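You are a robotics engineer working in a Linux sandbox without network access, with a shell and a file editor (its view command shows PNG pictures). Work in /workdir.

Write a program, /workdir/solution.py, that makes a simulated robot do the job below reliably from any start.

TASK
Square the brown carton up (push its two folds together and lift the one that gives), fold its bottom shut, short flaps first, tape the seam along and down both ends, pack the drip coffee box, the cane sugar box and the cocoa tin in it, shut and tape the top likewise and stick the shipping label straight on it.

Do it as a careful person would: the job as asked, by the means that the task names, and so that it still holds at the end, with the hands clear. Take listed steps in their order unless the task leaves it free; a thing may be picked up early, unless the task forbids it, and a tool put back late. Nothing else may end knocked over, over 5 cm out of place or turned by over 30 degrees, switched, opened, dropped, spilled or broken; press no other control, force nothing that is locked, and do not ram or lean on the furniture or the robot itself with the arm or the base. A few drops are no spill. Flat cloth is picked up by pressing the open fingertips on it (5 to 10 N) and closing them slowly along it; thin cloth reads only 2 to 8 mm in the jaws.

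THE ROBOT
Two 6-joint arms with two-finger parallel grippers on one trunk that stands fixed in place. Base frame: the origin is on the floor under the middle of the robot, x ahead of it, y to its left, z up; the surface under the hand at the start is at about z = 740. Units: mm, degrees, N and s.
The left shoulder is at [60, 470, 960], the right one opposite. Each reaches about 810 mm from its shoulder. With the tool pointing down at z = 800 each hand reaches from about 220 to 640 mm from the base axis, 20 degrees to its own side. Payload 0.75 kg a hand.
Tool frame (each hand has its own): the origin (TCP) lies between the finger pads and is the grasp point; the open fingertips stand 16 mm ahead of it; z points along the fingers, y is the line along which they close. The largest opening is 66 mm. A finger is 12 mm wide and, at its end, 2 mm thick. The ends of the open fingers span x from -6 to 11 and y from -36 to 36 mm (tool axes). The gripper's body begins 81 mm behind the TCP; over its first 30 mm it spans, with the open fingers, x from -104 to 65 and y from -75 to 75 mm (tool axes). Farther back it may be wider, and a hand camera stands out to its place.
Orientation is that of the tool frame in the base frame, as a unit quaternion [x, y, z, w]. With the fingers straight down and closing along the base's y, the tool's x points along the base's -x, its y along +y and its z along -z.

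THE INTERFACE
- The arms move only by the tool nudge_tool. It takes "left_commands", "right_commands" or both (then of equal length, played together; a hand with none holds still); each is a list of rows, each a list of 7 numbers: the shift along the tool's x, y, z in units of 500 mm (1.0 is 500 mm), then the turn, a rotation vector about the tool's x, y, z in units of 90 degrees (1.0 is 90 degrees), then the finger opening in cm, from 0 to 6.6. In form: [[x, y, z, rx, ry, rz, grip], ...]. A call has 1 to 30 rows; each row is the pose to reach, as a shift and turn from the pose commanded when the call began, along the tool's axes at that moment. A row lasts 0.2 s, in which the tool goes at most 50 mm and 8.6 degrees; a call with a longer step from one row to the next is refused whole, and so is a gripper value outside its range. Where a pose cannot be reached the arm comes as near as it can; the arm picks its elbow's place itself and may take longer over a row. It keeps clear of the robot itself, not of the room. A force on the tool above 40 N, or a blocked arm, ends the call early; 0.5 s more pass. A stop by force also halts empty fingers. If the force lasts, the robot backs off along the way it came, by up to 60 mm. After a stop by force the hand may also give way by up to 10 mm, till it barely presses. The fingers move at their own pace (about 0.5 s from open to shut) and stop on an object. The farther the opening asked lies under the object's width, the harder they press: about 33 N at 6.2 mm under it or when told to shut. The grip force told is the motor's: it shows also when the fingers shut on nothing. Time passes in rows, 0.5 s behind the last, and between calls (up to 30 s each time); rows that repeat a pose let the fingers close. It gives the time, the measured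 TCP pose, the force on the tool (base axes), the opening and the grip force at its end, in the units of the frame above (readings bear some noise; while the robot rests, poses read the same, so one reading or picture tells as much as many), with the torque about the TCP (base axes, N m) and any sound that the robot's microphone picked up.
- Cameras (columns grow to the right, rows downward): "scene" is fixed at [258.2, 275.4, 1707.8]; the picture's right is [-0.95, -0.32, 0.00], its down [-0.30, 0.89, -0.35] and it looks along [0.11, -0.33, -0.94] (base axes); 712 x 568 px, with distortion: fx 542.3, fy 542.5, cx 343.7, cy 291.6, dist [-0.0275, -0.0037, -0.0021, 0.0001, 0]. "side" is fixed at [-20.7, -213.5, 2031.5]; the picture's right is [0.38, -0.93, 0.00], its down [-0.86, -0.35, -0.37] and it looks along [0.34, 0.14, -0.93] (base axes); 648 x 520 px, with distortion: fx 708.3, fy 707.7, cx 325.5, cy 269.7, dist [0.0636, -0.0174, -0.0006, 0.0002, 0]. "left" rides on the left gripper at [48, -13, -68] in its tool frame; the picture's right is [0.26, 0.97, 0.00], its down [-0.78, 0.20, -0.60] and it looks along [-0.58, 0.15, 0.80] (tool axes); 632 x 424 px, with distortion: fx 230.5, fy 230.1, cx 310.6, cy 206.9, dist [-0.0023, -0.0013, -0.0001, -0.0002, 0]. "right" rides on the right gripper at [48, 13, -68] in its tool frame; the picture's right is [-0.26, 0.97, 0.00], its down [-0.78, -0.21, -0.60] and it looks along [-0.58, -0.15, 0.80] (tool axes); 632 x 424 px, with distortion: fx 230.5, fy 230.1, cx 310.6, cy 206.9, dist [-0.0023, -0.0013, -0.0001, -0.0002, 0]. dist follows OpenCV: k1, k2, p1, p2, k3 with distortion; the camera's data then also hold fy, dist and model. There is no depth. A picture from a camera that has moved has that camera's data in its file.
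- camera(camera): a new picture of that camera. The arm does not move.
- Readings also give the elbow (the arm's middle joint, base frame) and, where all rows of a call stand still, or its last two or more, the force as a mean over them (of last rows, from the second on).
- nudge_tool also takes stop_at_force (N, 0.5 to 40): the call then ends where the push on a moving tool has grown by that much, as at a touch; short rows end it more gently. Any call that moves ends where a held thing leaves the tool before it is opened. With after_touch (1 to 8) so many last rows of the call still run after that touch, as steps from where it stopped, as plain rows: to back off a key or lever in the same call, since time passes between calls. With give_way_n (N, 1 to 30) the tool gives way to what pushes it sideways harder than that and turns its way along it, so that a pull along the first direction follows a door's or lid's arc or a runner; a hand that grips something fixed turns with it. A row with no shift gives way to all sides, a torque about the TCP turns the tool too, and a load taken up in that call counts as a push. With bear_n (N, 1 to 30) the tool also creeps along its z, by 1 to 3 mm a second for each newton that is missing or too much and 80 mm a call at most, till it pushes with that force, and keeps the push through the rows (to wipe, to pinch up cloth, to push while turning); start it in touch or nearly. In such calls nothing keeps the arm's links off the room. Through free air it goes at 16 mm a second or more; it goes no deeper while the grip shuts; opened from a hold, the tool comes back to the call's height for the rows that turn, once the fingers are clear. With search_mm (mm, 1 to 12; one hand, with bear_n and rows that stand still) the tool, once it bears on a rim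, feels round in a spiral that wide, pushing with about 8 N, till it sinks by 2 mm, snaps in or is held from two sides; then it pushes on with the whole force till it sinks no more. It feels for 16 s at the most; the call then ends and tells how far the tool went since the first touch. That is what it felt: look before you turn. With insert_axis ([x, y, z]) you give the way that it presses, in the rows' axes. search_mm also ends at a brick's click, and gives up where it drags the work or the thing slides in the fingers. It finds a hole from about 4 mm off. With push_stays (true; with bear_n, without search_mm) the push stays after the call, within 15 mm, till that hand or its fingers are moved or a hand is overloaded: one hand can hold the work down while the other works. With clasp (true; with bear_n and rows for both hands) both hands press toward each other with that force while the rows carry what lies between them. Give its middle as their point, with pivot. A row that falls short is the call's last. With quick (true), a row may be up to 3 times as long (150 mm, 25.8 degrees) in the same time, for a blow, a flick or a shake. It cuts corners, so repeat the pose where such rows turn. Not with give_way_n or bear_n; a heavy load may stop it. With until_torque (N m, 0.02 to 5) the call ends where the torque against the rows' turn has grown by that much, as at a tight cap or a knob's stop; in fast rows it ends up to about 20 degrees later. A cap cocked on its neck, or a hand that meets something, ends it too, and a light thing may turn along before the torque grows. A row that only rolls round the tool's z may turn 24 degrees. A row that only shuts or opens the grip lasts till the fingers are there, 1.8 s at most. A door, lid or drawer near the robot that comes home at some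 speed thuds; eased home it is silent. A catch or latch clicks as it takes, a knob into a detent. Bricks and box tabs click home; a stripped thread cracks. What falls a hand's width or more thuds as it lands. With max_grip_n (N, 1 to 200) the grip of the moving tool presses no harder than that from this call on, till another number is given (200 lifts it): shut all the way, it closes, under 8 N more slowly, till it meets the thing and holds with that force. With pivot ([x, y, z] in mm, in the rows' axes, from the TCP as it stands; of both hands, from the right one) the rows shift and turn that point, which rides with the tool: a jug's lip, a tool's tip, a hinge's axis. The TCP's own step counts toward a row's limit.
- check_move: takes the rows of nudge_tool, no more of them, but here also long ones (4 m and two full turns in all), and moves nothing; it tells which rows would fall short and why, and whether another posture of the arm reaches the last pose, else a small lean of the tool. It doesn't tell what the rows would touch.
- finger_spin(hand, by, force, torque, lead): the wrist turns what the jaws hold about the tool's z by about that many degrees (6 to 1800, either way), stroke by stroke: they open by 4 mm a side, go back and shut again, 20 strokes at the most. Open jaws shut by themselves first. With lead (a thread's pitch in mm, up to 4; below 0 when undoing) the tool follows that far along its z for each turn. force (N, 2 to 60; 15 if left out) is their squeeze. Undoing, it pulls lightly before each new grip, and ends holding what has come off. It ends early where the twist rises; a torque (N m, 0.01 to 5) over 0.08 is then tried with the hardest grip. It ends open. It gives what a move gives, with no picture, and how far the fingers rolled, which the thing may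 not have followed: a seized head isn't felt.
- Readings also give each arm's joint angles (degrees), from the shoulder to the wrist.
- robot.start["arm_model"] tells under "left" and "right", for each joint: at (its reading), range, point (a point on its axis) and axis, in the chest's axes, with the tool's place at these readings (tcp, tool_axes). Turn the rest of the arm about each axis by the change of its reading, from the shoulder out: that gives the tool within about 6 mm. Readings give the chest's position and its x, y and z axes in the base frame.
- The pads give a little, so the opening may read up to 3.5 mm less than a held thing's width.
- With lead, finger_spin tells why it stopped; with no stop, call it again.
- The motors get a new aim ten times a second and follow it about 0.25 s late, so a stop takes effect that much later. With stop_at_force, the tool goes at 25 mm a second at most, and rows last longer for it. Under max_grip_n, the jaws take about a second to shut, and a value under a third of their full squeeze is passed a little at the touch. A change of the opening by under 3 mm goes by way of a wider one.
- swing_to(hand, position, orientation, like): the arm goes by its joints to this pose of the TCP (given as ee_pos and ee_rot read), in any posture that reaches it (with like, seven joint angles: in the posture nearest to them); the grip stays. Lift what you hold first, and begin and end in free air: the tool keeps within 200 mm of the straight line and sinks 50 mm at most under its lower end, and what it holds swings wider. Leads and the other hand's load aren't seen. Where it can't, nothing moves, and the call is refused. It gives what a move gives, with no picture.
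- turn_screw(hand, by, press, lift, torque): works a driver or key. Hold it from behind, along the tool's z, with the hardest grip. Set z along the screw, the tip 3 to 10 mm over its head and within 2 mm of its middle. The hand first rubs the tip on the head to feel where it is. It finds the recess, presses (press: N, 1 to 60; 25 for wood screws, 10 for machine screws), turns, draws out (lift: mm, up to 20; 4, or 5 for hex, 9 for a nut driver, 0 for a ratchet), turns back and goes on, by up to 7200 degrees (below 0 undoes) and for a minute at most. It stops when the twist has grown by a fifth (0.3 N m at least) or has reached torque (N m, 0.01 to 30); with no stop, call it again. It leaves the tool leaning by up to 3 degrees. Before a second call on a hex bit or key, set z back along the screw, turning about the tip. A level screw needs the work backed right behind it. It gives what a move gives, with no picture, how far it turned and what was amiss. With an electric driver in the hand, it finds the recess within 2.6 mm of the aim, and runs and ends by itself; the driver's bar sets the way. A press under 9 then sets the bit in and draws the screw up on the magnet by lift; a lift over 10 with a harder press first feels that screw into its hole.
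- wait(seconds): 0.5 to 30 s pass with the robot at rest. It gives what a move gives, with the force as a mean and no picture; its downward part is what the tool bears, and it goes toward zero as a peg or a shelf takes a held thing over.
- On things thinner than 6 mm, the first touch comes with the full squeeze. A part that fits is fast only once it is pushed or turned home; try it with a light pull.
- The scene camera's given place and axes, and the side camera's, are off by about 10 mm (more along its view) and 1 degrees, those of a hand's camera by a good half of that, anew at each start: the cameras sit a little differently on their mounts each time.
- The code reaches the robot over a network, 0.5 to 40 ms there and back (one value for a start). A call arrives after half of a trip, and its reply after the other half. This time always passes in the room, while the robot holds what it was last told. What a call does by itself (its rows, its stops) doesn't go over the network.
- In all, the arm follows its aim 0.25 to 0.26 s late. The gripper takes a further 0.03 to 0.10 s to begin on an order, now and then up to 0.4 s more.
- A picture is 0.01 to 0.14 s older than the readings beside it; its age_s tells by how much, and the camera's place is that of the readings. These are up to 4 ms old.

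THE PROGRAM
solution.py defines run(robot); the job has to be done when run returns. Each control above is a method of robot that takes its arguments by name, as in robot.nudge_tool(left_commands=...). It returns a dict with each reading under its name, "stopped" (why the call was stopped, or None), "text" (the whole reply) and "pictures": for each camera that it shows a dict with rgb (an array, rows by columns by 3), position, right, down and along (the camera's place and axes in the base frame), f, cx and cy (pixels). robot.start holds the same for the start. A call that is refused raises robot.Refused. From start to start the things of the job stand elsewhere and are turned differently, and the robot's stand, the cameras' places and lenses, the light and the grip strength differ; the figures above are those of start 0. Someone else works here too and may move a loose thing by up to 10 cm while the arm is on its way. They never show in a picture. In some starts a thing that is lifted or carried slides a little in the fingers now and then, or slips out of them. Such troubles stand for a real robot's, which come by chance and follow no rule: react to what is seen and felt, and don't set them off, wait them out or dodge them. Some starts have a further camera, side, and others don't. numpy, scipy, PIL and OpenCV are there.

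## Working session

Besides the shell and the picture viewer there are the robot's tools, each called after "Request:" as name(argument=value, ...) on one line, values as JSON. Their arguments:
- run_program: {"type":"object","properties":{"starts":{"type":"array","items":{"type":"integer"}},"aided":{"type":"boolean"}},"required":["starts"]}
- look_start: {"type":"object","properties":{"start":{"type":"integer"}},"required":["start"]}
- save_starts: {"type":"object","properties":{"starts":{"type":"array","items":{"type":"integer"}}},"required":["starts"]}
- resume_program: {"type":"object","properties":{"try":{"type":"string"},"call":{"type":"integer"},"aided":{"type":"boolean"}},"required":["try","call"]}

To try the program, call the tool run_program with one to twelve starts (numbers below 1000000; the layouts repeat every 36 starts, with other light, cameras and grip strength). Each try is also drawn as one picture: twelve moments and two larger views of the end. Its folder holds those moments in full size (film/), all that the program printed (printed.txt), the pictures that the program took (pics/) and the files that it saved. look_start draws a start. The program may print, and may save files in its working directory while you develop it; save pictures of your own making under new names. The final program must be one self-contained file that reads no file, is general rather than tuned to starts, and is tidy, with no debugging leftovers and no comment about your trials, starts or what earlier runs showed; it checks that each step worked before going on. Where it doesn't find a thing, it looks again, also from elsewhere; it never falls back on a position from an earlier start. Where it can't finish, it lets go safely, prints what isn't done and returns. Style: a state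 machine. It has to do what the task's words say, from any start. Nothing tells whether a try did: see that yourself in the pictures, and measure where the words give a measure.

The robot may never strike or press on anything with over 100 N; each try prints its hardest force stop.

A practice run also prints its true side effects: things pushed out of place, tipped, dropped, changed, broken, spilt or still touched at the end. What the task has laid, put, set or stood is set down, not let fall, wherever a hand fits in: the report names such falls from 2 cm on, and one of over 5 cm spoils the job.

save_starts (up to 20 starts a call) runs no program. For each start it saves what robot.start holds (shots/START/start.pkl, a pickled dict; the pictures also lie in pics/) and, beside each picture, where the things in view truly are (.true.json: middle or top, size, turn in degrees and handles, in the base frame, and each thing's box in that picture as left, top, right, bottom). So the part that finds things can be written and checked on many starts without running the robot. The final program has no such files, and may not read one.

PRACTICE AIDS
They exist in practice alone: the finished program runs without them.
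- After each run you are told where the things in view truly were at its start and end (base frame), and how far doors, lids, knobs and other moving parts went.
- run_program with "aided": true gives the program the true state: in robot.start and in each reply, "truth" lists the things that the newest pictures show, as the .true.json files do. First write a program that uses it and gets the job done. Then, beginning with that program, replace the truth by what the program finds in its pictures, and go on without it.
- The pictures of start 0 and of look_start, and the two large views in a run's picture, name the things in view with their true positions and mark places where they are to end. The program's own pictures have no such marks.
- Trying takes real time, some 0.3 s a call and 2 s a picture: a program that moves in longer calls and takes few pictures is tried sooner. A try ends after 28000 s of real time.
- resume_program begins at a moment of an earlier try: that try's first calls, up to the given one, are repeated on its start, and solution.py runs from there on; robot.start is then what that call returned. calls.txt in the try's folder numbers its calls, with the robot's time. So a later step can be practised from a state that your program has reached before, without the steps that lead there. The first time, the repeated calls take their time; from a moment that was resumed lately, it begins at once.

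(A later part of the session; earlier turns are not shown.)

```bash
        hands.move(*zip(*there[first:first + 5]), step=30)
    hands.wait(5)
    hands.move(*zip(*back), step=30)
    hands.move(left.goal.pushing(NONE).shifted(25 * Z - 40 * u), right.goal.pushing(NONE).shifted(50 * u), step=10)
    hands.move(left.goal.shifted(130 * Z - 30 * u), right.goal.shifted(60 * Z + 30 * u), step=30)


def clasp_path(arm, keys, roll):
    """One hand's way while the carton is carried between the open fingertips of both. A key holds the carton's
    middle (x, y, z), its heading, how far it is turned about its length, and the hand's pitch."""
    side, held = -arm.sign, []
    for *middle, heading, turned, pitch in [keys[0], *between(keys, lambda d: max(norm(d[:3]) / 20, *abs(d[3:]) / 5))]:
        inward, co = side * toward(heading), cos_sin(side * turned + roll)[0]
        R = pitched(heading_of(inward), 0, side * turned + roll) @ turn(pitch * co / max(co * co, 0.5) * Y)
        held.append(Pose(vec(*middle) - 108 * inward - R @ TIP, R, OPEN, 15 * inward))
    (first, into), (last, out) = ((pose.pushing(NONE), unit(pose.push)) for pose in (held[0], held[-1]))
    return [first.shifted(70 * Z - 32 * into), first.shifted(-30 * into), first, *held,
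            last, last.shifted(-25 * out), last.shifted(200 * Z - 35 * out)]


def clasp_and_carry(hands, options):
    """Carry the carton by its end walls. An option holds the keys and the rolls that the hands may begin with."""
    for arm in hands.arms:
        arm.tip = TIP
    plans = max(([hands.plan(arm, [clasp_path(arm, keys, roll) for roll in rolls]) for arm in hands.arms]
                 for keys, rolls in options), key=lambda pair: min(plan.room for plan in pair))
    left, right = (hands.enter(arm, [plan.path] if plan.path else []) for arm, plan in zip(hands.arms, plans))
    for k in (1, 2, 3):
        hands.move(left[k], right[k], step=15)
    for first in range(4, len(left) - 3, 12):
        hands.move(left[first:min(first + 12, len(left) - 3)], right[first:min(first + 12, len(left) - 3)], step=30)
        if norm(hands.tip(hands.right) - hands.tip(hands.left)) < 185:
            raise Setback("the carton slipped from the hands")
    for k in (-3, -2, -1):
        hands.move(left[k], right[k], step=15 if k < -1 else 30)


def both_ends(hands, box, script):
    """Let each hand work on its end of the carton. script(pose, end, flip) gives the legs of a hand's way, each with
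    the time to wait after it; pose is the arm's, with its heading set; flip is the roll that the hand works at."""
    chosen = []
    for arm, end, heading in ((hands.left, -1, None), (hands.right, 1, box.heading + 168)):
        def pose(point, pitch, roll, grip, push=NONE, tip=TIP, arm=arm, heading=heading):
            return arm.pose(point, pitch, heading, roll, grip, push, tip)

        arm.tip = TIP
        scripts = [script(pose, end, flip) for flip in (0, 180)]
        paths = [[pose for leg, _ in legs for pose in leg] for legs in scripts]
        path = hands.enter(arm, paths)
        chosen.append(scripts[path is paths[1]])
    for (left, dwell), (right, _) in zip(*chosen):
        hands.move(left, right, step=15)
        if dwell:
            hands.wait(dwell)


def splay_flaps(hands, box, flaps):
    """Bend all four upper flaps outward; box is at the height of the short flaps' creases."""
    def script(pose, end, flip):
        def bend(out, half, pitches, leaning):
            def on(angle, off=0):
                co, si = cos_sin(angle)
                normal = out * co + Z * si
                point = box.origin + out * (half - 56 * si) + Z * (6 + 56 * co) - normal * (4 + off)
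                push = normal * np.clip(-angle / 8, 0, 3.5) * (off == 0)
                return pose(point, ramp(angle, (-55, pitches[0]), (0, pitches[1])), flip, 0, push)

            start = max(leaning, 0)
            return [([on(start, 18).shifted(55 * Z)], 0), ([on(start, 18), on(start)], 0),
                    ([on(t) for t in np.linspace(start, -55, 14)], 3),
                    ([on(-27, 3), on(-5, 12), on(-5, 12).shifted(70 * Z)], 0)]

        return (bend(-end * box.v, HALF_WIDTH, (62, 62), max(flaps[2:]))
                + bend(end * box.u, HALF_LENGTH, (58, 72), max(flaps[:2])))

    both_ends(hands, box, script)


def fold_flaps(hands, box, flaps, deepest):
    """Crease the short flaps in; then, with one finger holding a short flap down, roll the other finger over a long
    flap; then crease the long flaps. They spring back partly and hold the short ones under them."""
    start, lane = min(*flaps[:2], 0), (68 if max(flaps[2:]) < -10 else 44)

    def script(pose, end, flip):
        out = -end * box.v

        def short(angle, off=0):
            co, si = cos_sin(angle)
            normal = end * box.u * co + Z * si
            return pose(box.at(end * (HALF_LENGTH - 48 * si), 0, 48 * co) + normal * (3 + off),
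                        ramp(angle, (-30, 22), (0, 28), (90, 40), (114, 48)), flip, 40,
                        -normal * min(4, (angle - start) / 20) * (off == 0))

        def inner(u, z, roll, down=0, inward=0, v=25):
            return pose(box.at(end * u, -end * v, z), 31, flip + roll, OPEN, -down * Z - inward * out,
                        vec(0, 34 if flip else -34, 16))

        def pinch(u, inner_v, angle, radius, down, inward):
            co, si = cos_sin(angle)
            outer_v, outer_z = HALF_WIDTH - radius * si + 2 * co, 3.5 + radius * co + 2 * si
            across, up = outer_v - inner_v, (outer_z + 3) / cos_sin(31)[0]
            return pose(box.at(end * u, -end * (inner_v + outer_v) / 2, (outer_z - 3) / 2), 31,
                        flip + math.degrees(math.atan2(up, across)), min(math.hypot(across, up) - 3, OPEN),
                        -down * Z - inward * out)

        def long(angle, off=0):
            co, si = cos_sin(angle)
            normal, radius = out * co + Z * si, ramp(angle, (30, 58), (90, 48))
            return pose(box.at(end * 25, -end * (HALF_WIDTH - radius * si), 3.5 + radius * co) + normal * (3 + off), 52,
                        flip, 0, -normal * ramp(angle, (25, 1), (60, 5.5), (90, 8)) * (off == 0))

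        rolling = [inner(70, -3, roll, ramp(roll, (30, 2), (78, 3.5)), ramp(roll, (30, 0), (50, 2.8), (78, 3.6)))
                   for roll in np.linspace(21, 78, 11)]
        pinching = [pinch(*key) for key in between([(53, 25, 38, 64, 4, 3.6), (56, 22, 52, 60, 5, 3.3),
                                                    (58, 18, 66, 58, 5, 3)], lambda change: 3)]
        return [([short(start, 35).shifted(70 * Z), short(start, 35)], 0), ([short(start, 3)], 0),
                ([short(t) for t in np.linspace(start + 5, deepest, 14)], 4),
                ([short(t, 1) for t in (100, 90, 75, 60)], 0),
                ([pose(box.at(end * 140, 0, 50), 31, flip, OPEN), inner(150, 50, 10, v=lane)], 0),
                ([inner(70, 45, 10, v=lane - 2)], 0),
                ([inner(70, 20, 10, v=lane / 2 + 14), inner(70, -3, 15, 2, lane > 50)], 0),
                (rolling[:5], 0), (rolling[5:], 0), (pinching[:3], 0), (pinching[3:], 8),
                ([inner(70, -3, 88, 2, 2)], 0), ([inner(100, 20, 85)], 0),
                ([inner(150, 55, 60), inner(150, 110, 0), long(25, 25).shifted(50 * Z)], 0), ([long(25, 18)], 0),
                ([long(t) for t in np.linspace(25, 90, 14)], 8), ([long(90, 20), long(90, 70)], 0)]

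    both_ends(hands, box, script)


def hold_shut(hands, box):
    """Press both long flaps down, with one of the left hand's fingertips on each."""
    arm = hands.left
    arm.tip = TIP
    path = hands.enter(arm, [[arm.pose(box.at(-40, 0, z), 45, push=-push * Z) for z, push in ((85, 0), (35, 2), (8, 7))]])
    for pose in path:
        hands.move(left=pose, step=8)


E
cat > src/g_taping.py <<'E'
# ------------------------------------------------------------------------------------------------ taping

GUN_GRIP = (vec(-197, 36, -3), turn(GUN_SLANT * Z) @ pitched(0, 90, 180))   # the TCP's pose in the gun's frame
GUN_MASS_CENTRE, GUN_WEIGHT = vec(-130, 45, 0), 3.5
ROLLER = 12.0
END_WALL = OUTER_LENGTH + ROLLER
DOWN_THE_END = -56


def with_gun(roller, axes, grip, push=NONE):
    return Pose(roller + axes @ grip[0], axes @ grip[1], 0, push)


def bear_gun(arm, grip):
    arm.tip = -grip[1].T @ grip[0]
    arm.load = grip[1].T @ (GUN_MASS_CENTRE - grip[0]), GUN_WEIGHT


def gun_lift(gun, x):
    """The hand's way from where it grips the lying gun: it turns the gun on the table, rolls it up over its back
    edge, so that its weight does not twist it in the fingers, and lifts it."""
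    grip = (GUN_GRIP[0] - 7 * Z, GUN_GRIP[1])
    across, edge = turn(90 * Z), vec(-108, 113, -29)
    pivot = vec(x, -470, gun.origin[2]) + across @ (edge - grip[0] * LEVEL)
    path = [with_gun(gun.origin, turn(gun.heading * Z), grip)]
    for roll in np.linspace(0, 72, 13):
        axes = across @ turn(-roll * X)
        path.append(with_gun(pivot - axes @ edge + (2 + roll / 30) * Z, axes, grip))
    return path + [path[-1].shifted(vec(10, 0, 60)), Pose(vec(520, -470, 1060), pitched(0, 0), 0, NONE)]


class TapeRun:
    """One strip of tape: up the carton's +u end, along the seam and down the other end, feeling for the edges.

    A key gives the roller's goal in the seam's plane: how far along, how high over the top, the gun's lean, and the
    push along and down."""

    def __init__(self, hands, box, grip):
        self.hands, self.arm, self.box, self.grip = hands, hands.right, box, grip
        self.along, self.top = -box.u, box.at(z=5.5)
        self.first_gap = hands.gap(self.arm)
        self.prying = -1          # which way the push pries the fingers open
        self.offset = NONE        # where the roller was felt to be, less where the readings have it
        self.trim, self.key = 0.0, None

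    def held(self):
        """The grip, turned by as much as the fingers are pried open."""
        wider = max(0, self.hands.gap(self.arm) - self.first_gap - 0.1)
        pry = self.prying * (3 * wider + min(2.5, 5 * max(0, wider - 0.15)))
        return self.grip[0], turn(pry * Z) @ self.grip[1]

    def pose(self, key):
        along, height, lean, push, press = key
        co, si = cos_sin(lean)
        x, y = -self.along * co - Z * si, Z * co - self.along * si
        roller = self.top - self.offset + self.along * along + Z * height - self.box.v * self.trim
        return with_gun(roller, np.column_stack([x, y, np.cross(x, y)]), self.held(), push * self.along - press * Z)

    @property
    def place(self):
        d = self.hands.tip(self.arm) + self.offset - self.top
        return vec(d @ self.along, d[2])

    def go(self, *keys, step=10):
        """Move through keys; tells whether the tape was heard to part."""
        heard = len(self.hands.sounds)
        route = between([keys[0] if self.key is None else self.key, *keys],
                        lambda d: max(2, norm(d[:2]) / step, abs(d[2]) / 4))
        bear_gun(self.arm, self.held())
        self.hands.move(right=[self.pose(key) for key in route], step=max(step, 24))
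        self.key = keys[-1]
        bear_gun(self.arm, self.held())
        self.trim = np.clip(0.7 * self.trim + 0.3 * self.hands.lag(self.arm) @ self.box.v, -10, 10)
        return "snap" in self.hands.sounds[heard:]

    def felt(self, axis, value):
        """Take it that the roller is at this value of an axis; returns how far off it seemed."""
        miss = self.place[axis] - value
        self.offset = self.offset - (self.along, Z)[axis] * miss
        return miss

    def settle(self, axis, key):
        for _ in range(6):
            self.go(key)
            if abs(self.felt(axis, key[axis])) < 2:
                return
        raise Setback("the roller did not find the carton")

    def roll_to_edge(self, axis, sense, keys, expected):
        """Roll on till the surface falls away, and take the roller's place from that edge."""
        before = 0
        for key in keys:
            self.go(key)
            fell = max(0, sense * self.felt(axis, key[axis]))
            if key[1 - axis] > expected and (fell > 3.5 or fell + before > 5):
                fell += before
                break
            before = fell if fell > 1.2 else 0
        else:
            raise Setback("the roller did not find the carton's edge")
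        past = math.sqrt(ROLLER ** 2 - max(0, ROLLER - fell) ** 2)
        self.felt(axis, keys[0][axis] + sense * fell)
        self.felt(1 - axis, past + (OUTER_LENGTH if axis else 0))
        self.key = (*self.place, *self.key[2:])

    def roll_on_top(self, along, lean):
        for _ in range(3):
            self.go((along, ROLLER, lean, 0.5, 5))
            stuck = self.place[0]
            if stuck > along - 8:
                self.felt(1, ROLLER)
                return
            self.key = (*self.place, lean, 0, 5)
            self.go((stuck, 24, lean, 0, 0), (stuck + 16, 24, lean, 0, 0), (stuck + 16, ROLLER, lean, 0, 5))
        raise Setback("the roller is stuck")

    def hover(self):
        self.go((-END_WALL - 5, 65, 145, 0, 0))

    def up_the_end(self):
        self.go((-END_WALL - 35, 30, 145, 0, 0), (-END_WALL - 35, DOWN_THE_END, 145, 0, 0), step=20)
        self.go((-END_WALL - 12, DOWN_THE_END, 145, 0, 0))
        self.settle(0, (-END_WALL, DOWN_THE_END, 145, 2.5, 0))
        self.roll_to_edge(0, 1, [(-END_WALL, height, 145, 4, -0.7) for height in range(DOWN_THE_END, 40, 8)], -28)
        self.go((-110, 19, 145, 0, 0), (-106, 19, 122, 0, 0), (-97, 19, 100, 0, 0))
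        self.settle(1, (-97, ROLLER, 98, 0.5, 4.5))

    def along_the_seam(self):
        """Once the tape holds the flaps, the left hand makes way and pins the carton beside the seam."""
        for along in (-83, -65, -42, -20):
            self.roll_on_top(along, 90)
        left, box, aside = self.hands.left, self.box, self.box.heading - 58
        self.hands.move(left=left.pose(box.at(-55, 0, 40), 45), step=12)
        self.hands.move(left=[left.pose(box.at(-70, 90, 60), 58, grip=0), left.pose(box.at(-60, 90, 60), 45, aside, grip=0),
                              left.pose(box.at(0, 62, 25), 32, aside, grip=0)], step=30)
        self.hands.move(left=left.pose(box.at(0, 62, 9), 32, aside, grip=0, push=-10 * Z), step=6)
        for along, lean in ((5, 76), (30, 60), (55, 44), (78, 28)):
            self.roll_on_top(along, lean)
        self.roll_to_edge(1, -1, [(along, ROLLER, 28, 1, 5) for along in range(84, 150, 6)], 85)

    def down_the_end(self):
        """Roll down the far end and lean the gun till its blade cuts the tape."""
        self.go((END_WALL + 5, 4, 28, 0, 1), (END_WALL + 5, -4, 28, 0, 0))
        self.prying = 1
        self.settle(0, (END_WALL, -9, 28, -3, 0))
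        for height in (-9, -20, -32, -44, DOWN_THE_END):
            self.go((END_WALL, height, 28, -4, 0.5))
            self.felt(0, END_WALL)
        cut = any(self.go((END_WALL, DOWN_THE_END, lean, -4, 0)) for lean in range(34, 66, 6))
        self.go((END_WALL + 40, DOWN_THE_END, self.key[2], 0, 0))
        self.go((END_WALL + 50, 70, 70, 0, 0), step=20)
        return cut


E
cat > src/h_job.py <<'E'
# ----------------------------------------------------------------------------------------------- the job

WORK_HEADING = -56
STRAIGHT, SPLAYED, FOLDED, SHUT = (0, 0, 0, 0), (-31, -31, -24, -24), (78, 78, 52, 52), (90, 90, 90, 90)
GRIP_DEPTH = 14
TRIES = 4


class Job:
    """The state machine. Each state is a method that looks, acts, checks, and returns the name of the next state."""

    def __init__(self, robot):
        self.hands = Hands(robot)
        self.eyes = Eyes(self.hands)
        self.state = "calibrate"
        self.setbacks = Counter()
        self.todo = ["squaring the carton", "shutting the bottom", "taping the bottom",
                     *(f"packing the {name}" for name in GOODS), "shutting the top", "taping the top", "the label"]
        self.carton = vec(420, -150, -90)       # place and heading as last seen
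        self.on_flaps, self.flaps = True, STRAIGHT
        self.goods = {name: Block(430, 130, 0, *good.size[:2], TABLE + good.size[2]) for name, good in GOODS.items()}
        self.label, self.gun = Frame(520, 190, 0), Frame(620, -540, 10)
        self.flat_place = self.bottom_place = self.pack_place = self.gun_way = None

    def run(self):
        while self.state:
            self.advance()
        self.clear_hands()
        if self.todo:
            print("Not done:", ", ".join(self.todo))

    def advance(self):
        try:
            self.state = getattr(self, self.state)()
        except (Setback, self.hands.robot.Refused) as setback:
            print(f"{self.state}: {setback}")
            self.setbacks[self.state, self.on_flaps] += 1
            self.clear_hands()
            if self.setbacks[self.state, self.on_flaps] >= TRIES:
                self.state = None

    def done(self, step):
        if step in self.todo:
            self.todo.remove(step)

    def clear_hands(self):
        """Put down what is held, back out and go to rest, as far as that can be done."""
        hands = self.hands
        for step in (self.back_out, self.put_gun_back, *(lambda arm=arm: hands.rest(arm) for arm in hands.arms)):
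            try:
                step()
            except (Setback, hands.robot.Refused) as setback:
                print("clearing the hands:", setback)

    def back_out(self):
        hands = self.hands
        low = [arm for arm in hands.arms if hands.clearance(arm, arm.q) < 20]
        for arm in hands.arms:
            arm.holding = arm.holding and hands.gap(arm) > 8
        for shift in (lambda pose: NONE, lambda pose: -30 * pose.R[:, 2], lambda pose: 90 * Z):
            if low:
                hands.move(**{arm.name: arm.goal.pushing(NONE).shifted(shift(arm.goal)) for arm in low}, step=12)

    # ---- looking for things

    def see_flat(self, arms):
        self.carton = self.eyes.locate("flat carton", lambda pictures: find(FLAT_CARTON, self.carton, pictures, 300),
                                       vec(*self.carton[:2], TABLE), 420, arms, 0.7).x
        self.hands.blocks["carton"] = Block(*self.carton, 362, 253, TABLE + 12)
        return Frame(*self.carton)

    def see_carton(self, flaps, arms=None):
        """Find the standing carton and its flaps; returns its frame at the height of the upper short flaps' creases."""
        shape, middle = standing_carton(self.on_flaps), ON_FLAPS if self.on_flaps else ON_BOTTOM
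        expected = np.r_[self.carton, 0, flaps, [0] * 4 * self.on_flaps]
        self.block_carton(flaps)
        x = self.eyes.locate("carton", lambda pictures: find(shape, expected, pictures, 250),
                             vec(*self.carton[:2], middle + 15), 400, arms or self.hands.arms, 0.7).x
        self.carton, self.flaps = vec(x[0], x[1], x[2] + x[3] / 2), x[4:8]
        self.block_carton(self.flaps)
        return Frame(*self.carton, middle + SHORT_CREASE)

    def block_carton(self, flaps):
        outward = FLAP * max(0, -cos_sin(min(flaps))[1])
        top = (ON_FLAPS if self.on_flaps else ON_BOTTOM) + LONG_CREASE + FLAP * max(cos_sin(a)[0] for a in flaps)
        self.hands.blocks["carton"] = Block(*self.carton, 2 * (OUTER_LENGTH + outward), 2 * (OUTER_WIDTH + outward), top)

    def seek_good(self, name, pictures, within=320):
        good = self.goods[name]
        return find(good_shape(name, GOODS[name].size), vec(*good.origin[:2], good.heading), pictures, within)

    def see_good(self, name, sighting=None):
        if sighting is None or sighting.quality < 0.8:
            sighting = self.eyes.locate(name, lambda pictures: self.seek_good(name, pictures),
                                        self.goods[name].at(z=TABLE + 20), 280, [self.hands.left])
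        length, width, height = GOODS[name].size
        self.goods[name] = self.hands.blocks[name] = Block(*sighting.x, length, width, TABLE + height)

    def seek_label(self, pictures):
        expected = vec(*self.label.origin[:2], self.label.heading)
        return max((find(rigid(colour, LABEL, LABEL_HEIGHT, 180), expected, pictures, 260, on_feeder)
                    for colour in ("white", "light")), key=lambda sighting: sighting.quality)

    def see_label(self, sighting=None):
        if sighting is None or sighting.quality < 0.8:
            sighting = self.eyes.locate("label", self.seek_label, self.label.at(z=LABEL_HEIGHT), 280, [self.hands.left])
        self.label = Frame(*sighting.x[:2], wrap(sighting.x[2], 180))
        self.hands.blocks["feeder"] = Block(*self.label.at(33)[:2], self.label.heading, 118, 120, LABEL_HEIGHT)

    def seek_gun(self, pictures):
        return find(LYING_GUN, vec(*self.gun.at(*GUN_HANDLE[:2])[:2], self.gun.heading), pictures, 280)

    def see_gun(self, sighting=None):
        if sighting is None or sighting.quality < 0.7:
            sighting = self.eyes.locate("tape gun", self.seek_gun, self.gun.at(-170, 45, GUN_HEIGHT), 300,
                                        [self.hands.right], 0.7)
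        self.gun = Frame(*Frame(*sighting.x).at(*-GUN_HANDLE[:2])[:2], sighting.x[2])
        self.hands.blocks["gun"] = Block(*self.gun.at(-141, 50)[:2], self.gun.heading, 307, 110, TABLE + 58)

    # ---- getting ready

    def calibrate(self):
        for arm in self.hands.arms:
            self.hands.rest(arm)
        self.see_flat([self.hands.right])
        self.hands.rest(self.hands.right)
        self.carton = self.eyes.calibrate(self.carton)
        return "survey"

    def survey(self):
        """Find the other things, and choose places for the work that keep clear of the feeder and the gun."""
        picture = self.eyes.look(self.hands.left, vec(440, 150, TABLE), 430, VIEWS[0])
        for name in GOODS:
            self.see_good(name, self.seek_good(name, [picture]))
        self.see_label(self.seek_label([picture]))
        self.eyes.look(self.hands.left, vec(400, 300, TABLE), 400, VIEWS[3])
        self.see_gun()
        self.flat_place = self.free_place(385, -115, (-85, -75, -95), lambda place: [
            Block(*place, 392, 283), Block(*Frame(*place).at(-10)[:2], place[2], 640, 170)])
        self.bottom_place = self.free_place(378, -55, (WORK_HEADING,), lambda place: [Block(*place, 290, 230)])
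        self.pack_place = self.free_place(375, -15, (WORK_HEADING,), lambda place: [Block(*place, 270, 210)])
        return "clear_table"

    def free_place(self, x, y, headings, footprints):
        def merit(place):
            gap = min(block.gap(self.hands.blocks[name]) for block in footprints(place) for name in ("feeder", "gun"))
            return 5 * min(gap, 0) - math.hypot(1.5 * (place[0] - x), place[1] - y) - abs(place[2] - headings[0])

        return vec(*max(itertools.product(range(x - 30, x + 31, 10), range(y - 80, y + 41, 10), headings), key=merit))

    def spare_room(self, good):
        """How far a good lies from where the carton and the left hand will be, and within the left arm's easy reach."""
        flat = Frame(*self.flat_place)
        zones = [Block(*self.flat_place, 420, 300), Block(*flat.at(-230)[:2], flat.heading, 150, 190)]
        for place in (self.bottom_place, self.pack_place):
            zones.append(Block(*Frame(*place).at(-90)[:2], place[2], 400, 190))
        flaps = min(Block(*self.pack_place, *size).beside(good.origin) for size in ((300, 150), (210, 220)))
        return min(flaps - 125, 585 - norm((good.origin - self.hands.left.shoulder) * LEVEL), *map(good.gap, zones))

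    def clear_table(self):
        """Move a good that is in the way to a bare spot at the left."""
        in_the_way = [name for name in GOODS if self.spare_room(self.goods[name]) < -5]
        if not in_the_way:
            return "lay_out"
        name = min(in_the_way, key=lambda name: norm(self.goods[name].origin - self.hands.left.shoulder))
        others = [block for other, block in self.hands.blocks.items() if other != name]

        def merit(spot):
            bare = self.eyes.bare[spot.beside(self.eyes.cells) < 12].mean()
            room = min(self.spare_room(spot), spot.samples()[:, 0].min() - 270, *(spot.gap(o) - 28 for o in others), 12)
            return room + 30 * bare + (spot.origin[1] - 0.3 * spot.origin[0]) / 100

        length, width, height = GOODS[name].size
        spot = max((Block(*place, length, width, TABLE + height) for place in
                    itertools.product(range(300, 580, 20), range(210, 420, 20), (-90, -45, 0))), key=merit)
        self.carry(name, lambda: Frame(*spot.origin[:2], spot.heading, TABLE), (85, 70, 55, 42), TABLE + 105)
        self.goods[name] = self.hands.blocks[name] = spot
        self.see_good(name, self.seek_good(name, [self.eyes.snap(self.hands.left)], 60))
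        return "clear_table"

    def carry(self, name, destination, pitches, clear_height, off_centre=0, slant=0):
        """Take a good from above with the left hand and set it down on destination(), a frame that is asked for again
        just before lowering. The hand comes down slant mm along that frame from the place."""
        hands, arm = self.hands, self.hands.left
        _, width, height = GOODS[name].size
        hold = (height - GRIP_DEPTH) * Z

        def way(pitch, heading, target):
            def at(point, heading, grip, flatter=0, push=NONE):
                return arm.pose(point, pitch - flatter, heading, 0, grip, push)

            def high(point, heading, grip):
                return at(point * LEVEL + clear_height * Z + hold, heading, grip, ramp(pitch, (55, 0), (70, 14)))

            here = self.goods[name].at(z=TABLE) + hold + off_centre * toward(heading)
            there, over = target.at(off_centre) + hold, target.at(off_centre + slant) + hold
            wide, loose, turned = min(OPEN, width + 20), width + 10, target.heading
            return [at(here + 120 * Z, heading, OPEN, 12), at(here + 35 * Z, heading, wide), at(here, heading, wide),
                    at(here + 20 * Z, heading, 0), high(here, heading, 0), high(over, turned, 0),
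                    at(over + 85 * Z, turned, 0), at(over + 14 * Z, turned, 0), at(there + 10 * Z, turned, 0),
                    at(there - 2 * Z, turned, 0, push=-Z),
                    at(there + 18 * Z, turned, loose), at(over + 85 * Z, turned, loose), high(over, turned, OPEN)]

        def approach():
            good, own = self.goods[name], heading_of(self.goods[name].origin - arm.shoulder)
            ahead = own + wrap(good.heading - own, 180)
            headings = (own, own + 35, own - 35, own + 70, own - 70) if "tin" in name else (ahead, ahead + 180)
            options = list(itertools.product(pitches, headings))
            paths = [way(*option, target) for option in options]
            path = hands.enter(arm, paths, ("carton", name))
            return path, next(option for option, other in zip(options, paths) if other is path)

        arm.tip, target = TIP, destination()
        for _ in range(TRIES):
            approach()
            hands.grip(arm, OPEN, 1)
            before = self.goods[name].origin
            self.see_good(name, self.seek_good(name, [self.eyes.snap(arm)], 130))
            if norm(self.goods[name].origin - before) < 15:
                break
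        path, option = approach()
        hands.move(left=path[1], step=25)
        hands.move(left=path[2], step=12)
        hands.grip(arm, 0, 5)
        if not width - 6 < hands.gap(arm) < width + 5:
            hands.grip(arm, OPEN)
            raise Setback(f"the {name} is not in the fingers")
        arm.holding = True
        del hands.blocks[name]
        hands.move(left=path[3:6], step=25)
        path = way(*option, destination())
        hands.move(left=path[5:7], step=25)
        hands.move(left=path[7:10], step=10)
        arm.holding = False
        if hands.gap(arm) < width - 8:
            raise Setback(f"the {name} has slipped out")
        hands.grip(arm, width + 10)
        hands.move(left=path[10:], step=20)

    def lay_out(self):
        """Drag the flat carton to where both hands reach its folds."""
        self.hands.rest(self.hands.left)
        for _ in range(TRIES):
            flat = self.see_flat([self.hands.right])
            if norm(self.carton[:2] - self.flat_place[:2]) < 18 and abs(self.carton[2] - self.flat_place[2]) < 7:
                return "square"
            slide(self.hands, flat, Frame(*self.flat_place), TABLE + 10)
        raise Setback("the flat carton does not go to its place")

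    # ---- squaring and standing up

    def square(self):
        flat = Frame(*self.carton)
        bend_over(self.hands, spring_open(self.hands, flat), flat.heading, 14)
        self.carton = vec(*flat.at(-63)[:2], flat.heading)
        return "stand_up"

    def stand_up(self):
        """Turn the squared carton onto its top flaps."""
        self.hands.blocks["carton"] = Block(*self.carton, 230, 253, TABLE + 157)
        expected = np.r_[self.carton, 90]
        x = self.eyes.locate("opened carton", lambda pictures: find(TUBE, expected, pictures, 200),
                             vec(*self.carton[:2], TABLE + 80), 400, self.hands.arms, 0.7).x
        self.carton, tube = x[:3], Frame(*x[:3])
        if x[3] < 80:
            bend_over(self.hands, tube.at(105, 0, TABLE + 2.5), tube.heading, x[3])
            raise Setback("the carton had sprung back")
        self.done("squaring the carton")
        start, end = tube.at(75 * cos_sin(x[3])[0])[:2], self.bottom_place
        keys = [(*start, TABLE + 88, tube.heading, 0, 21), (*start, TABLE + 183, tube.heading, 0, 7),
                (*(start + end[:2]) / 2, TABLE + 175, (tube.heading + end[2]) / 2, -45, 0),
                (*end[:2], ON_FLAPS + 50, end[2], -90, 3.5), (*end[:2], ON_FLAPS - 1, end[2], -90, 7)]
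        clasp_and_carry(self.hands, [(keys, (45,)), (keys, (-45,))])
        self.carton, self.flaps = end, STRAIGHT
        return "shut"

    # ---- shutting and taping

    def shut(self):
        box = self.see_carton(self.flaps)
        fold_flaps(self.hands, box, self.flaps, 114 if self.on_flaps else 104)
        return "hold"

    def hold(self):
        """Check that the long flaps lie over the short ones, and hold them down."""
        box = self.see_carton(FOLDED)
        if min(self.flaps[2:]) < 25:
            return "splay"
        hold_shut(self.hands, box)
        self.see_carton(SHUT, [self.hands.right])
        if self.hands.tip(self.hands.left)[2] > box.origin[2] + 19:
            raise Setback("the flaps do not go down")
        self.done("shutting the bottom" if self.on_flaps else "shutting the top")
        return "tape"

    def take_gun(self):
        hands, arm = self.hands, self.hands.right

        def approach():
            lifts = [gun_lift(Frame(*self.gun.origin[:2], self.gun.heading, GUN_HEIGHT), x) for x in (520, 545)]
            return hands.enter(arm, [[lift[0].shifted(130 * Z).opened(OPEN), lift[0].shifted(30 * Z).opened(44), *lift]
                                     for lift in lifts], ("gun",))

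        arm.tip = TIP
        for _ in range(TRIES):
            approach()
            before = self.gun.origin
            self.see_gun(self.seek_gun([self.eyes.snap(arm)]))
            if norm(self.gun.origin - before) < 20:
                break
        _, above, *lift = approach()
        hands.move(right=above)
        hands.move(right=lift[0].shifted(-11 * Z).opened(44), step=6)
        lift = [pose.shifted((hands.tip(arm)[2] - TABLE) * Z) for pose in lift]
        hands.move(right=lift[0].opened(44), rows=3)
        hands.grip(arm, 0, 5)
        if not 16 < hands.gap(arm) < 28:
            hands.grip(arm, OPEN)
            raise Setback("the gun's handle is not in the fingers")
        arm.holding, self.gun_way = True, lift
        hands.move(right=lift[1], step=15)
        hands.move(right=lift[2:-2])
        bear_gun(arm, GUN_GRIP)
        hands.move(right=lift[-2:], step=15)

    def put_gun_back(self):
        hands, arm = self.hands, self.hands.right
        if arm.holding:
            way = self.gun_way[::-1]
            if arm.goal.p[1] > -300:
                hands.move(right=Pose(vec(arm.goal.p[0] + 100, -300, 1080), pitched(30, 0), 0, NONE), step=30)
            hands.move(right=way[0], step=30)
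            hands.move(right=way[1], step=15)
            arm.load, arm.tip = None, TIP
            hands.move(right=way[2:], step=15)
            arm.holding = False
            hands.grip(arm, 44)
            hands.move(right=arm.goal.shifted(130 * Z), step=30)
        arm.load = None

    def tape(self):
        hands, box = self.hands, Frame(*self.carton, (ON_FLAPS if self.on_flaps else ON_BOTTOM) + SHORT_CREASE)
        self.take_gun()
        strip = TapeRun(hands, box, GUN_GRIP)
        strip.hover()
        pictures = [self.eyes.snap(arm) for arm in hands.arms]
        sighting = fit(held_gun(hands.where(hands.right), GUN_GRIP), np.zeros(4), pictures)
        strip.grip = shifted_grip(GUN_GRIP, sighting.x)
        strip.up_the_end()
        strip.along_the_seam()
        strip.down_the_end()
        hands.move(left=hands.left.goal.pushing(NONE).shifted(70 * Z))
        hands.rest(hands.left)
        self.put_gun_back()
        return "check_tape"

    def check_tape(self):
        self.see_carton(SHUT)
        if min(self.flaps[2:]) < 75:
            return "hold"
        self.done("taping the bottom" if self.on_flaps else "taping the top")
        return "turn_over" if self.on_flaps else "stick_label"

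    # ---- packing

    def turn_over(self):
        (*start, heading), end = self.carton, self.pack_place
        high, rolls = ON_FLAPS + 55, (0, 20, -20, 45, -45, 135, -135, 160, -160, 180)
        clasp_and_carry(self.hands, [
            ([(*start, ON_FLAPS, heading, 0, pitch), (*(start + end[:2]) / 2, high, -65, 0, 10),
              (*end[:2], high, -65, way, 10), (*end[:2], ON_BOTTOM + 1, end[2], way, 25)], rolls)
            for way in (180, -180) for pitch in (15, 28)])
        self.carton, self.on_flaps, self.flaps = end, False, STRAIGHT
        return "splay"

    def splay(self):
        splay_flaps(self.hands, self.see_carton(self.flaps), self.flaps)
        self.flaps = SPLAYED
        return "shut" if self.on_flaps else "pack"

    def pack(self):
        """The two boxes go on each other in one half of the carton, the tin in the other half."""
        def destination():
            box = self.see_carton(self.flaps, [self.hands.right])
            return Frame(*box.at(u)[:2], box.heading, floor)

        floor = TABLE + 7
        for name, u, floor, pitch, off_centre, slant in (
                ("drip coffee box", -42, floor, 85, 28, 14),
                ("cane sugar box", -42, floor + GOODS["drip coffee box"].size[2], 85, 28, 14),
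                ("cocoa tin", 55, floor, 70, 0, -8)):
            if f"packing the {name}" in self.todo:
                self.carry(name, destination, (pitch,), TABLE + 202, off_centre, slant)
                self.done(f"packing the {name}")
        return "shut"

    # ---- the label

    def stick_label(self):
        """Peel the label off by its free end, lay it on the top beside the seam and press it down all over."""
        hands, (left, right) = self.hands, self.hands.arms
        top = Frame(*self.carton, ON_BOTTOM + 52.5)
        left.tip = right.tip = TIP

        def way(roll):
            def at(u, z, grip, v=0, pitch=20):
                return left.pose(self.label.at(u - 50, v, LABEL_HEIGHT + z), pitch, self.label.heading, roll, grip)

            def over(u, z, grip=0):
                return left.pose(top.at(u, 40, z), 25, top.heading, roll, grip)

            return [at(-30, 70, 30), at(-30, 25, 30), at(-25, 0, 30), at(15, 0, 30), at(14, 12, 0), at(8, 30, 0),
                    at(-10, 60, 0), at(-60, 100, 0), over(-44, 75), over(-40, 35), over(-38, 12),
                    over(-75, 12, 14), over(-120, 80, 30)]

        def finger(u, v, z, press=0):
            return right.pose(top.at(u, v, z), 55, grip=0, push=-press * Z, tip=LOWER_EDGE)

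        self.see_label()
        hands.enter(right, [[finger(60, -70, 70), finger(25, 40, 1), finger(-45, 60, 1)]])
        path = hands.enter(left, [way(90), way(-90)], ("carton", "feeder"))
        hands.move(left=path[1:3], step=15)
        hands.move(left=path[3], step=8)
        hands.grip(left, 0, 5)
        hands.move(left=path[4:7], step=6)
        hands.move(left=path[7:9], step=15)
        hands.move(left=path[9], step=8)
        hands.move(left=path[10], step=5)
        hands.move(right=finger(25, 40, 30), step=30)
        hands.move(right=[finger(25, 40, 0, 4), finger(5, 40, 0, 4)], step=5)
        hands.grip(left, 14)
        hands.move(left=path[11], step=5)
        hands.move(left=path[12])
        for v in (40, 18, 62):
            hands.move(right=[finger(5, v, 8), finger(5, v, 0, 4), finger(-48, v, 0, 4), finger(-48, v, 10),
                              finger(5, v, 10), finger(5, v, 0, 4), finger(42, v, 0, 4), finger(42, v, 10)], step=8)
        hands.move(right=finger(60, -20, 80))
        self.see_carton(SHUT)
        self.done("the label")
        return None


def run(robot):
    Job(robot).run()
E
cat > dev/harness.py <<'E'


# ======== development harness (not part of the final program)
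import os, pickle, builtins, time, traceback
np.set_printoptions(precision=1, suppress=True, linewidth=200)
_out = open('out.txt', 'a', buffering=1) if 'runs' in os.getcwd() else None
def log(*a, **k): builtins.print(*a, file=_out, **k)
def print(*a, **k): log('!!', *a, **k); _out and builtins.print(*a, **k)
class Spy:
    def __init__(s, robot, n=0):
        s.r, s.n, s.start, s.Refused, s.T, s.now, s.log, s.t = robot, n, robot.start, robot.Refused, {}, {}, [], 0; s.note(robot.start)
    def note(s, r):
        t = r.get('truth') or []; s.now = {x['name']: x for x in (t['things'] if isinstance(t, dict) else t)}; s.T.update(s.now); s.t = r.get('time', s.t)
    def __getattr__(s, name):
        if name.startswith('__'): raise AttributeError(name)
        def call(**k):
            s.n += 1
            try: r = getattr(s.r, name)(**k)
            except s.Refused as e: log(f'  REFUSED {s.n}', str(e)[:150]); raise
            s.note(r); s.log.append((s.n, name, {k: v for k, v in r.items() if k != 'pictures'}))
            for l in r['text'].split('\n'):
                if 'out of reach' in l: log(f'  SHORT {s.n}', l[:5], l[50:190])
                if l.startswith('stopped'): log(f'  STOP {s.n}', l[8:100])
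                if l.startswith('heard') and re.sub('rip|snap|[, ]', '', l[6:]): log(f'  SOUND {s.n}', l[6:80])
            return r
        return call
SPY = JOB = None
def flapstate():
    return ' '.join(f"{''.join(w[0] for w in n.split()[2:])}={t['now']:.0f}" for n, t in sorted(SPY.now.items()) if 'now' in t and 'carton' in n and abs(t['now']) > 1.5 and 'back wall' not in n)
def true_carton():
    T = SPY.T
    try:
        p, q = vec(*T['brown carton back wall']['pivot']), vec(*T['brown carton left wall']['pivot']); u = unit(p - q)
        v = unit(q - vec(*T['brown carton left wall']['centre']) - 1.75 * u); return np.r_[(p + q) / 2 - 75 * v, heading_of(u)]
    except KeyError: return np.zeros(4)
def hook(owner, name):
    def deco(f):
        old = owner[name] if isinstance(owner, dict) else getattr(owner, name)
        def new(*a, **k): return f(old, *a, **k)
        owner.__setitem__(name, new) if isinstance(owner, dict) else setattr(owner, name, new)
    return deco
@hook(Hands, 'move')
def _(old, s, left=None, right=None, **k):
    try: old(s, left, right, **k)
    finally:
        log(f'   m{SPY.n}', *[f"{a.name[0]} {s.tip(a).round().astype(int)} e{s.lag(a).round().astype(int)} F{np.round(s.reading[a.name+'_contact_force']).astype(int)} g{s.gap(a):.0f}"
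                            for a, p in zip(s.arms, (left, right)) if p is not None], flapstate())
@hook(Hands, 'enter')
def _(old, s, arm, paths, touching=('carton',)):
    p = s.plan(arm, paths, touching); log(f'  enter {SPY.n} {arm.name} room {p.room:.0f} option', [k for k, x in enumerate(paths) if x is p.path], None if p.q is None else p.q.round().astype(int))
    return old(s, arm, paths, touching)
PICS = []
@hook(Eyes, 'shoot')
def _(old, s, camera):
    r = old(s, camera); r[0]['n'] = SPY.n; return r
@hook(Picture, '__init__')
def _(old, s, shot, *a): old(s, shot, *a); s.n = shot.get('n', 0); PICS.append((s.n, s.p, s.R))
def overlay(shape, r, pictures):
    for k, p in enumerate(pictures):
        f = f'see_{p.n:04d}.jpg'; im = cv2.imread(f) if os.path.exists(f) else np.clip(p.rgb - 4, 0, 255).astype('u1')[..., ::-1].copy()
        for q in p.silhouette(shape.hulls(r.x), None if r.nudges is None else r.nudges[k]):
            cv2.polylines(im, [(np.clip(q, -2000, 2000) * 16).round().astype('i4')], True, (0, 255, 0) if r.quality > .6 else (0, 0, 255), 1, cv2.LINE_AA, 4)
        cv2.imwrite(f, im)
@hook(globals(), 'find')
def _(old, shape, expected, pictures, *a):
    t = time.process_time(); r = old(shape, expected, pictures, *a); overlay(shape, r, pictures)
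    log(f'  find {[p.n for p in pictures]} {shape.colour} q {r.quality:.2f}', r.x, f'{time.process_time() - t:.1f}s'); return r
@hook(globals(), 'fit')
def _(old, shape, guess, pictures, cov=None):
    r = old(shape, guess, pictures, cov)
    if cov is not None or shape.spread[0] < 10: overlay(shape, r, pictures); log(f'  fit {[p.n for p in pictures]} q {r.quality:.2f}', r.x)
    return r
@hook(Eyes, 'calibrate')
def _(old, s, flat):
    x = old(s, flat)
    for a in s.hands.arms: log('  cal', a.name, a.zero, a.mount)
    return x
@hook(Job, 'see_flat')
def _(old, s, *a):
    r = old(s, *a); t = SPY.T.get('brown carton back wall')
    if t: u = unit((vec(*t['pivot']) - SPY.T['brown carton left wall']['pivot']) * LEVEL); log('  = flat', s.carton, 'err', s.carton - np.r_[(t['pivot'] - 180 * u)[:2], heading_of(u)])
    return r
@hook(Job, 'see_carton')
def _(old, s, *a):
    r = old(s, *a); t = true_carton(); log('  = carton', s.carton, 'flaps', np.round(s.flaps).astype(int), *(['err', s.carton[:2] - t[:2], '%.1f' % wrap(s.carton[2] - t[3], 180), 'z %.0f' % t[2], flapstate()] if SPY.T else [])); return r
@hook(Job, 'see_good')
def _(old, s, name, *a):
    old(s, name, *a); t = SPY.T.get(name); g = s.goods[name]
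    if t: log('  =', name, g.origin[:2], 'err', g.origin[:2] - t['centre'][:2], '%.0f' % wrap(g.heading - t['yaw'], 1 if 'tin' in name else 180))
@hook(Job, 'see_label')
def _(old, s, *a):
    old(s, *a); t = SPY.T.get('shipping label'); g = s.label
    if t: log('  = label', g.origin[:2], 'err', g.origin[:2] - t['centre'][:2], '%.1f' % wrap(g.heading - t['yaw'] - 90, 180))
@hook(Job, 'see_gun')
def _(old, s, *a):
    old(s, *a); t = SPY.T.get('red tape gun'); g = s.gun
    if t: log('  = gun', g.origin[:2], 'err', (g.at(-197, 36) - Frame(*t['centre'][:2], t['yaw']).at(141.5 - 197, 36 - 50.5))[:2], '%.1f' % wrap(g.heading - t['yaw']))
def true_roller(s):
    g = SPY.now.get('red tape gun')
    if not g: return ''
    from scipy.optimize import least_squares
    c, h = vec(*g['centre']), vec(*g['handles'][0]); G0 = s.hands.where(s.arm).R @ GUN_GRIP[1].T
    G = turn(least_squares(lambda x: np.r_[c + turn(x) @ G0 @ vec(-93.3, -17.2, 0) - h, 100 * ((turn(x) @ G0)[:, 2] @ G0[:, 1])], np.zeros(3)).x) @ G0
    t = true_carton(); u = toward(s.box.heading + wrap(t[3] - s.box.heading, 180)); o = c + G @ vec(141.5, -50.5, 0) - t[:3] - 52 * Z
    return 'true %.0f %.0f v %.0f psi %.0f' % (-o @ u, o[2], o @ np.cross(Z, u), math.degrees(math.atan2(-G[2, 0], G[:, 0] @ u)))
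@hook(TapeRun, 'go')
def _(old, s, *keys, **k):
    n = len(s.hands.sounds); r = old(s, *keys, **k); log(f'   t{SPY.n}', true_roller(s), 'est %.0f %.0f' % tuple(s.place), 'want', *np.round(s.key).astype(int), 'gap %.1f' % s.hands.gap(s.arm), *s.hands.sounds[n:]); return r
@hook(Job, 'advance')
def _(old, s):
    robot, s.hands.robot = s.hands.robot, None
    pickle.dump((plain(s), SPY.T), open(f'state_{SPY.n}.pkl', 'wb')); s.hands.robot = robot
    log(f'# {SPY.n} {s.state} t={SPY.t:.0f} real={time.time() - T0:.0f}')
    if s.state in STOP: s.state = None; s.todo = []; return
    old(s)
def plain(o, seen=None):
    """classes of this file by name, so that a later version can load them"""
    if isinstance(o, tuple) and hasattr(o, '_fields'): return ('@nt', type(o).__name__, [plain(x) for x in o])
    if isinstance(o, Eyes): return ('@eyes', o.bare, o.slack is CAMERA_SLACK)
    if isinstance(o, Hands): return ('@hands', [plain(a) for a in o.arms], plain(o.blocks), {k: v for k, v in o.reading.items() if k != 'pictures'})
    if isinstance(o, (Job, Arm, Frame)): return ('@', type(o).__name__, plain(o.__dict__))
    if isinstance(o, Counter): return o
    if isinstance(o, dict): return {k: plain(v) for k, v in o.items()}
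    if isinstance(o, list): return [plain(x) for x in o]
    return o
def revive(o):
    if isinstance(o, tuple) and o and isinstance(o[0], str) and o[0] == '@nt': return globals()[o[1]](*map(revive, o[2]))
    if isinstance(o, tuple) and o and isinstance(o[0], str) and o[0] == '@': x = object.__new__(globals()[o[1]]); x.__dict__.update(revive(o[2])); return x
    if isinstance(o, Counter): return o
    if isinstance(o, dict): return {k: revive(v) for k, v in o.items()}
    if isinstance(o, list): return [revive(x) for x in o]
    return o
STOP = (); RESUME = None; STATE = None; T0 = time.time()
def run(robot):
    global SPY, JOB
    SPY = Spy(robot, RESUME[1] if RESUME else 0); JOB = job = Job(SPY)
    if RESUME:
        d, T = pickle.load(open(f'/workdir/runs/{RESUME[0]}/state_{RESUME[1]}.pkl', 'rb')); d = d[2]; h, e = d.pop('hands'), d.pop('eyes'); SPY.T = {**T, **SPY.T}
        job.__dict__.update(revive(d)); job.eyes.bare = e[1]; job.eyes.slack = CAMERA_SLACK if e[2] else LOOSE_CAMERA_SLACK
        for a, b in zip(job.hands.arms, revive(h[1])): a.__dict__.update(b.__dict__)
        job.hands.blocks = revive(h[2]); job.hands.reading = {**h[3], **job.hands.reading}; job.state = STATE or job.state; job.setbacks.clear()
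    try: job.run()
    except Exception: log(traceback.format_exc()); raise
    finally: log(f'# {SPY.n} end t={SPY.t:.0f} real={time.time() - T0:.0f}'); pickle.dump((SPY.log, PICS), open('log.pkl', 'wb'))
E
cat > tools/b.sh <<'E'
# tools/b.sh ['python settings']  -> solution.py with the harness;  tools/b.sh final -> without
cd /workdir; if [ "$1" = final ]; then cat src/*.py > solution.py; else (cat src/*.py dev/harness.py; echo "$1") > solution.py; fi; python3 -m py_compile solution.py
E
chmod +x tools/b.sh; tools/b.sh; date; head -5 runs/050_start5/calls.txt; grep -c . runs/050_start5/calls.txt; grep -i refus runs/*/calls.txt | head -3
```

```text
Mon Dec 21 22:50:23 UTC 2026
1 1.6 s swing_to
2 3.2 s swing_to
3 3.2 s camera
4 3.3 s camera
5 4.3 s wait
122
```

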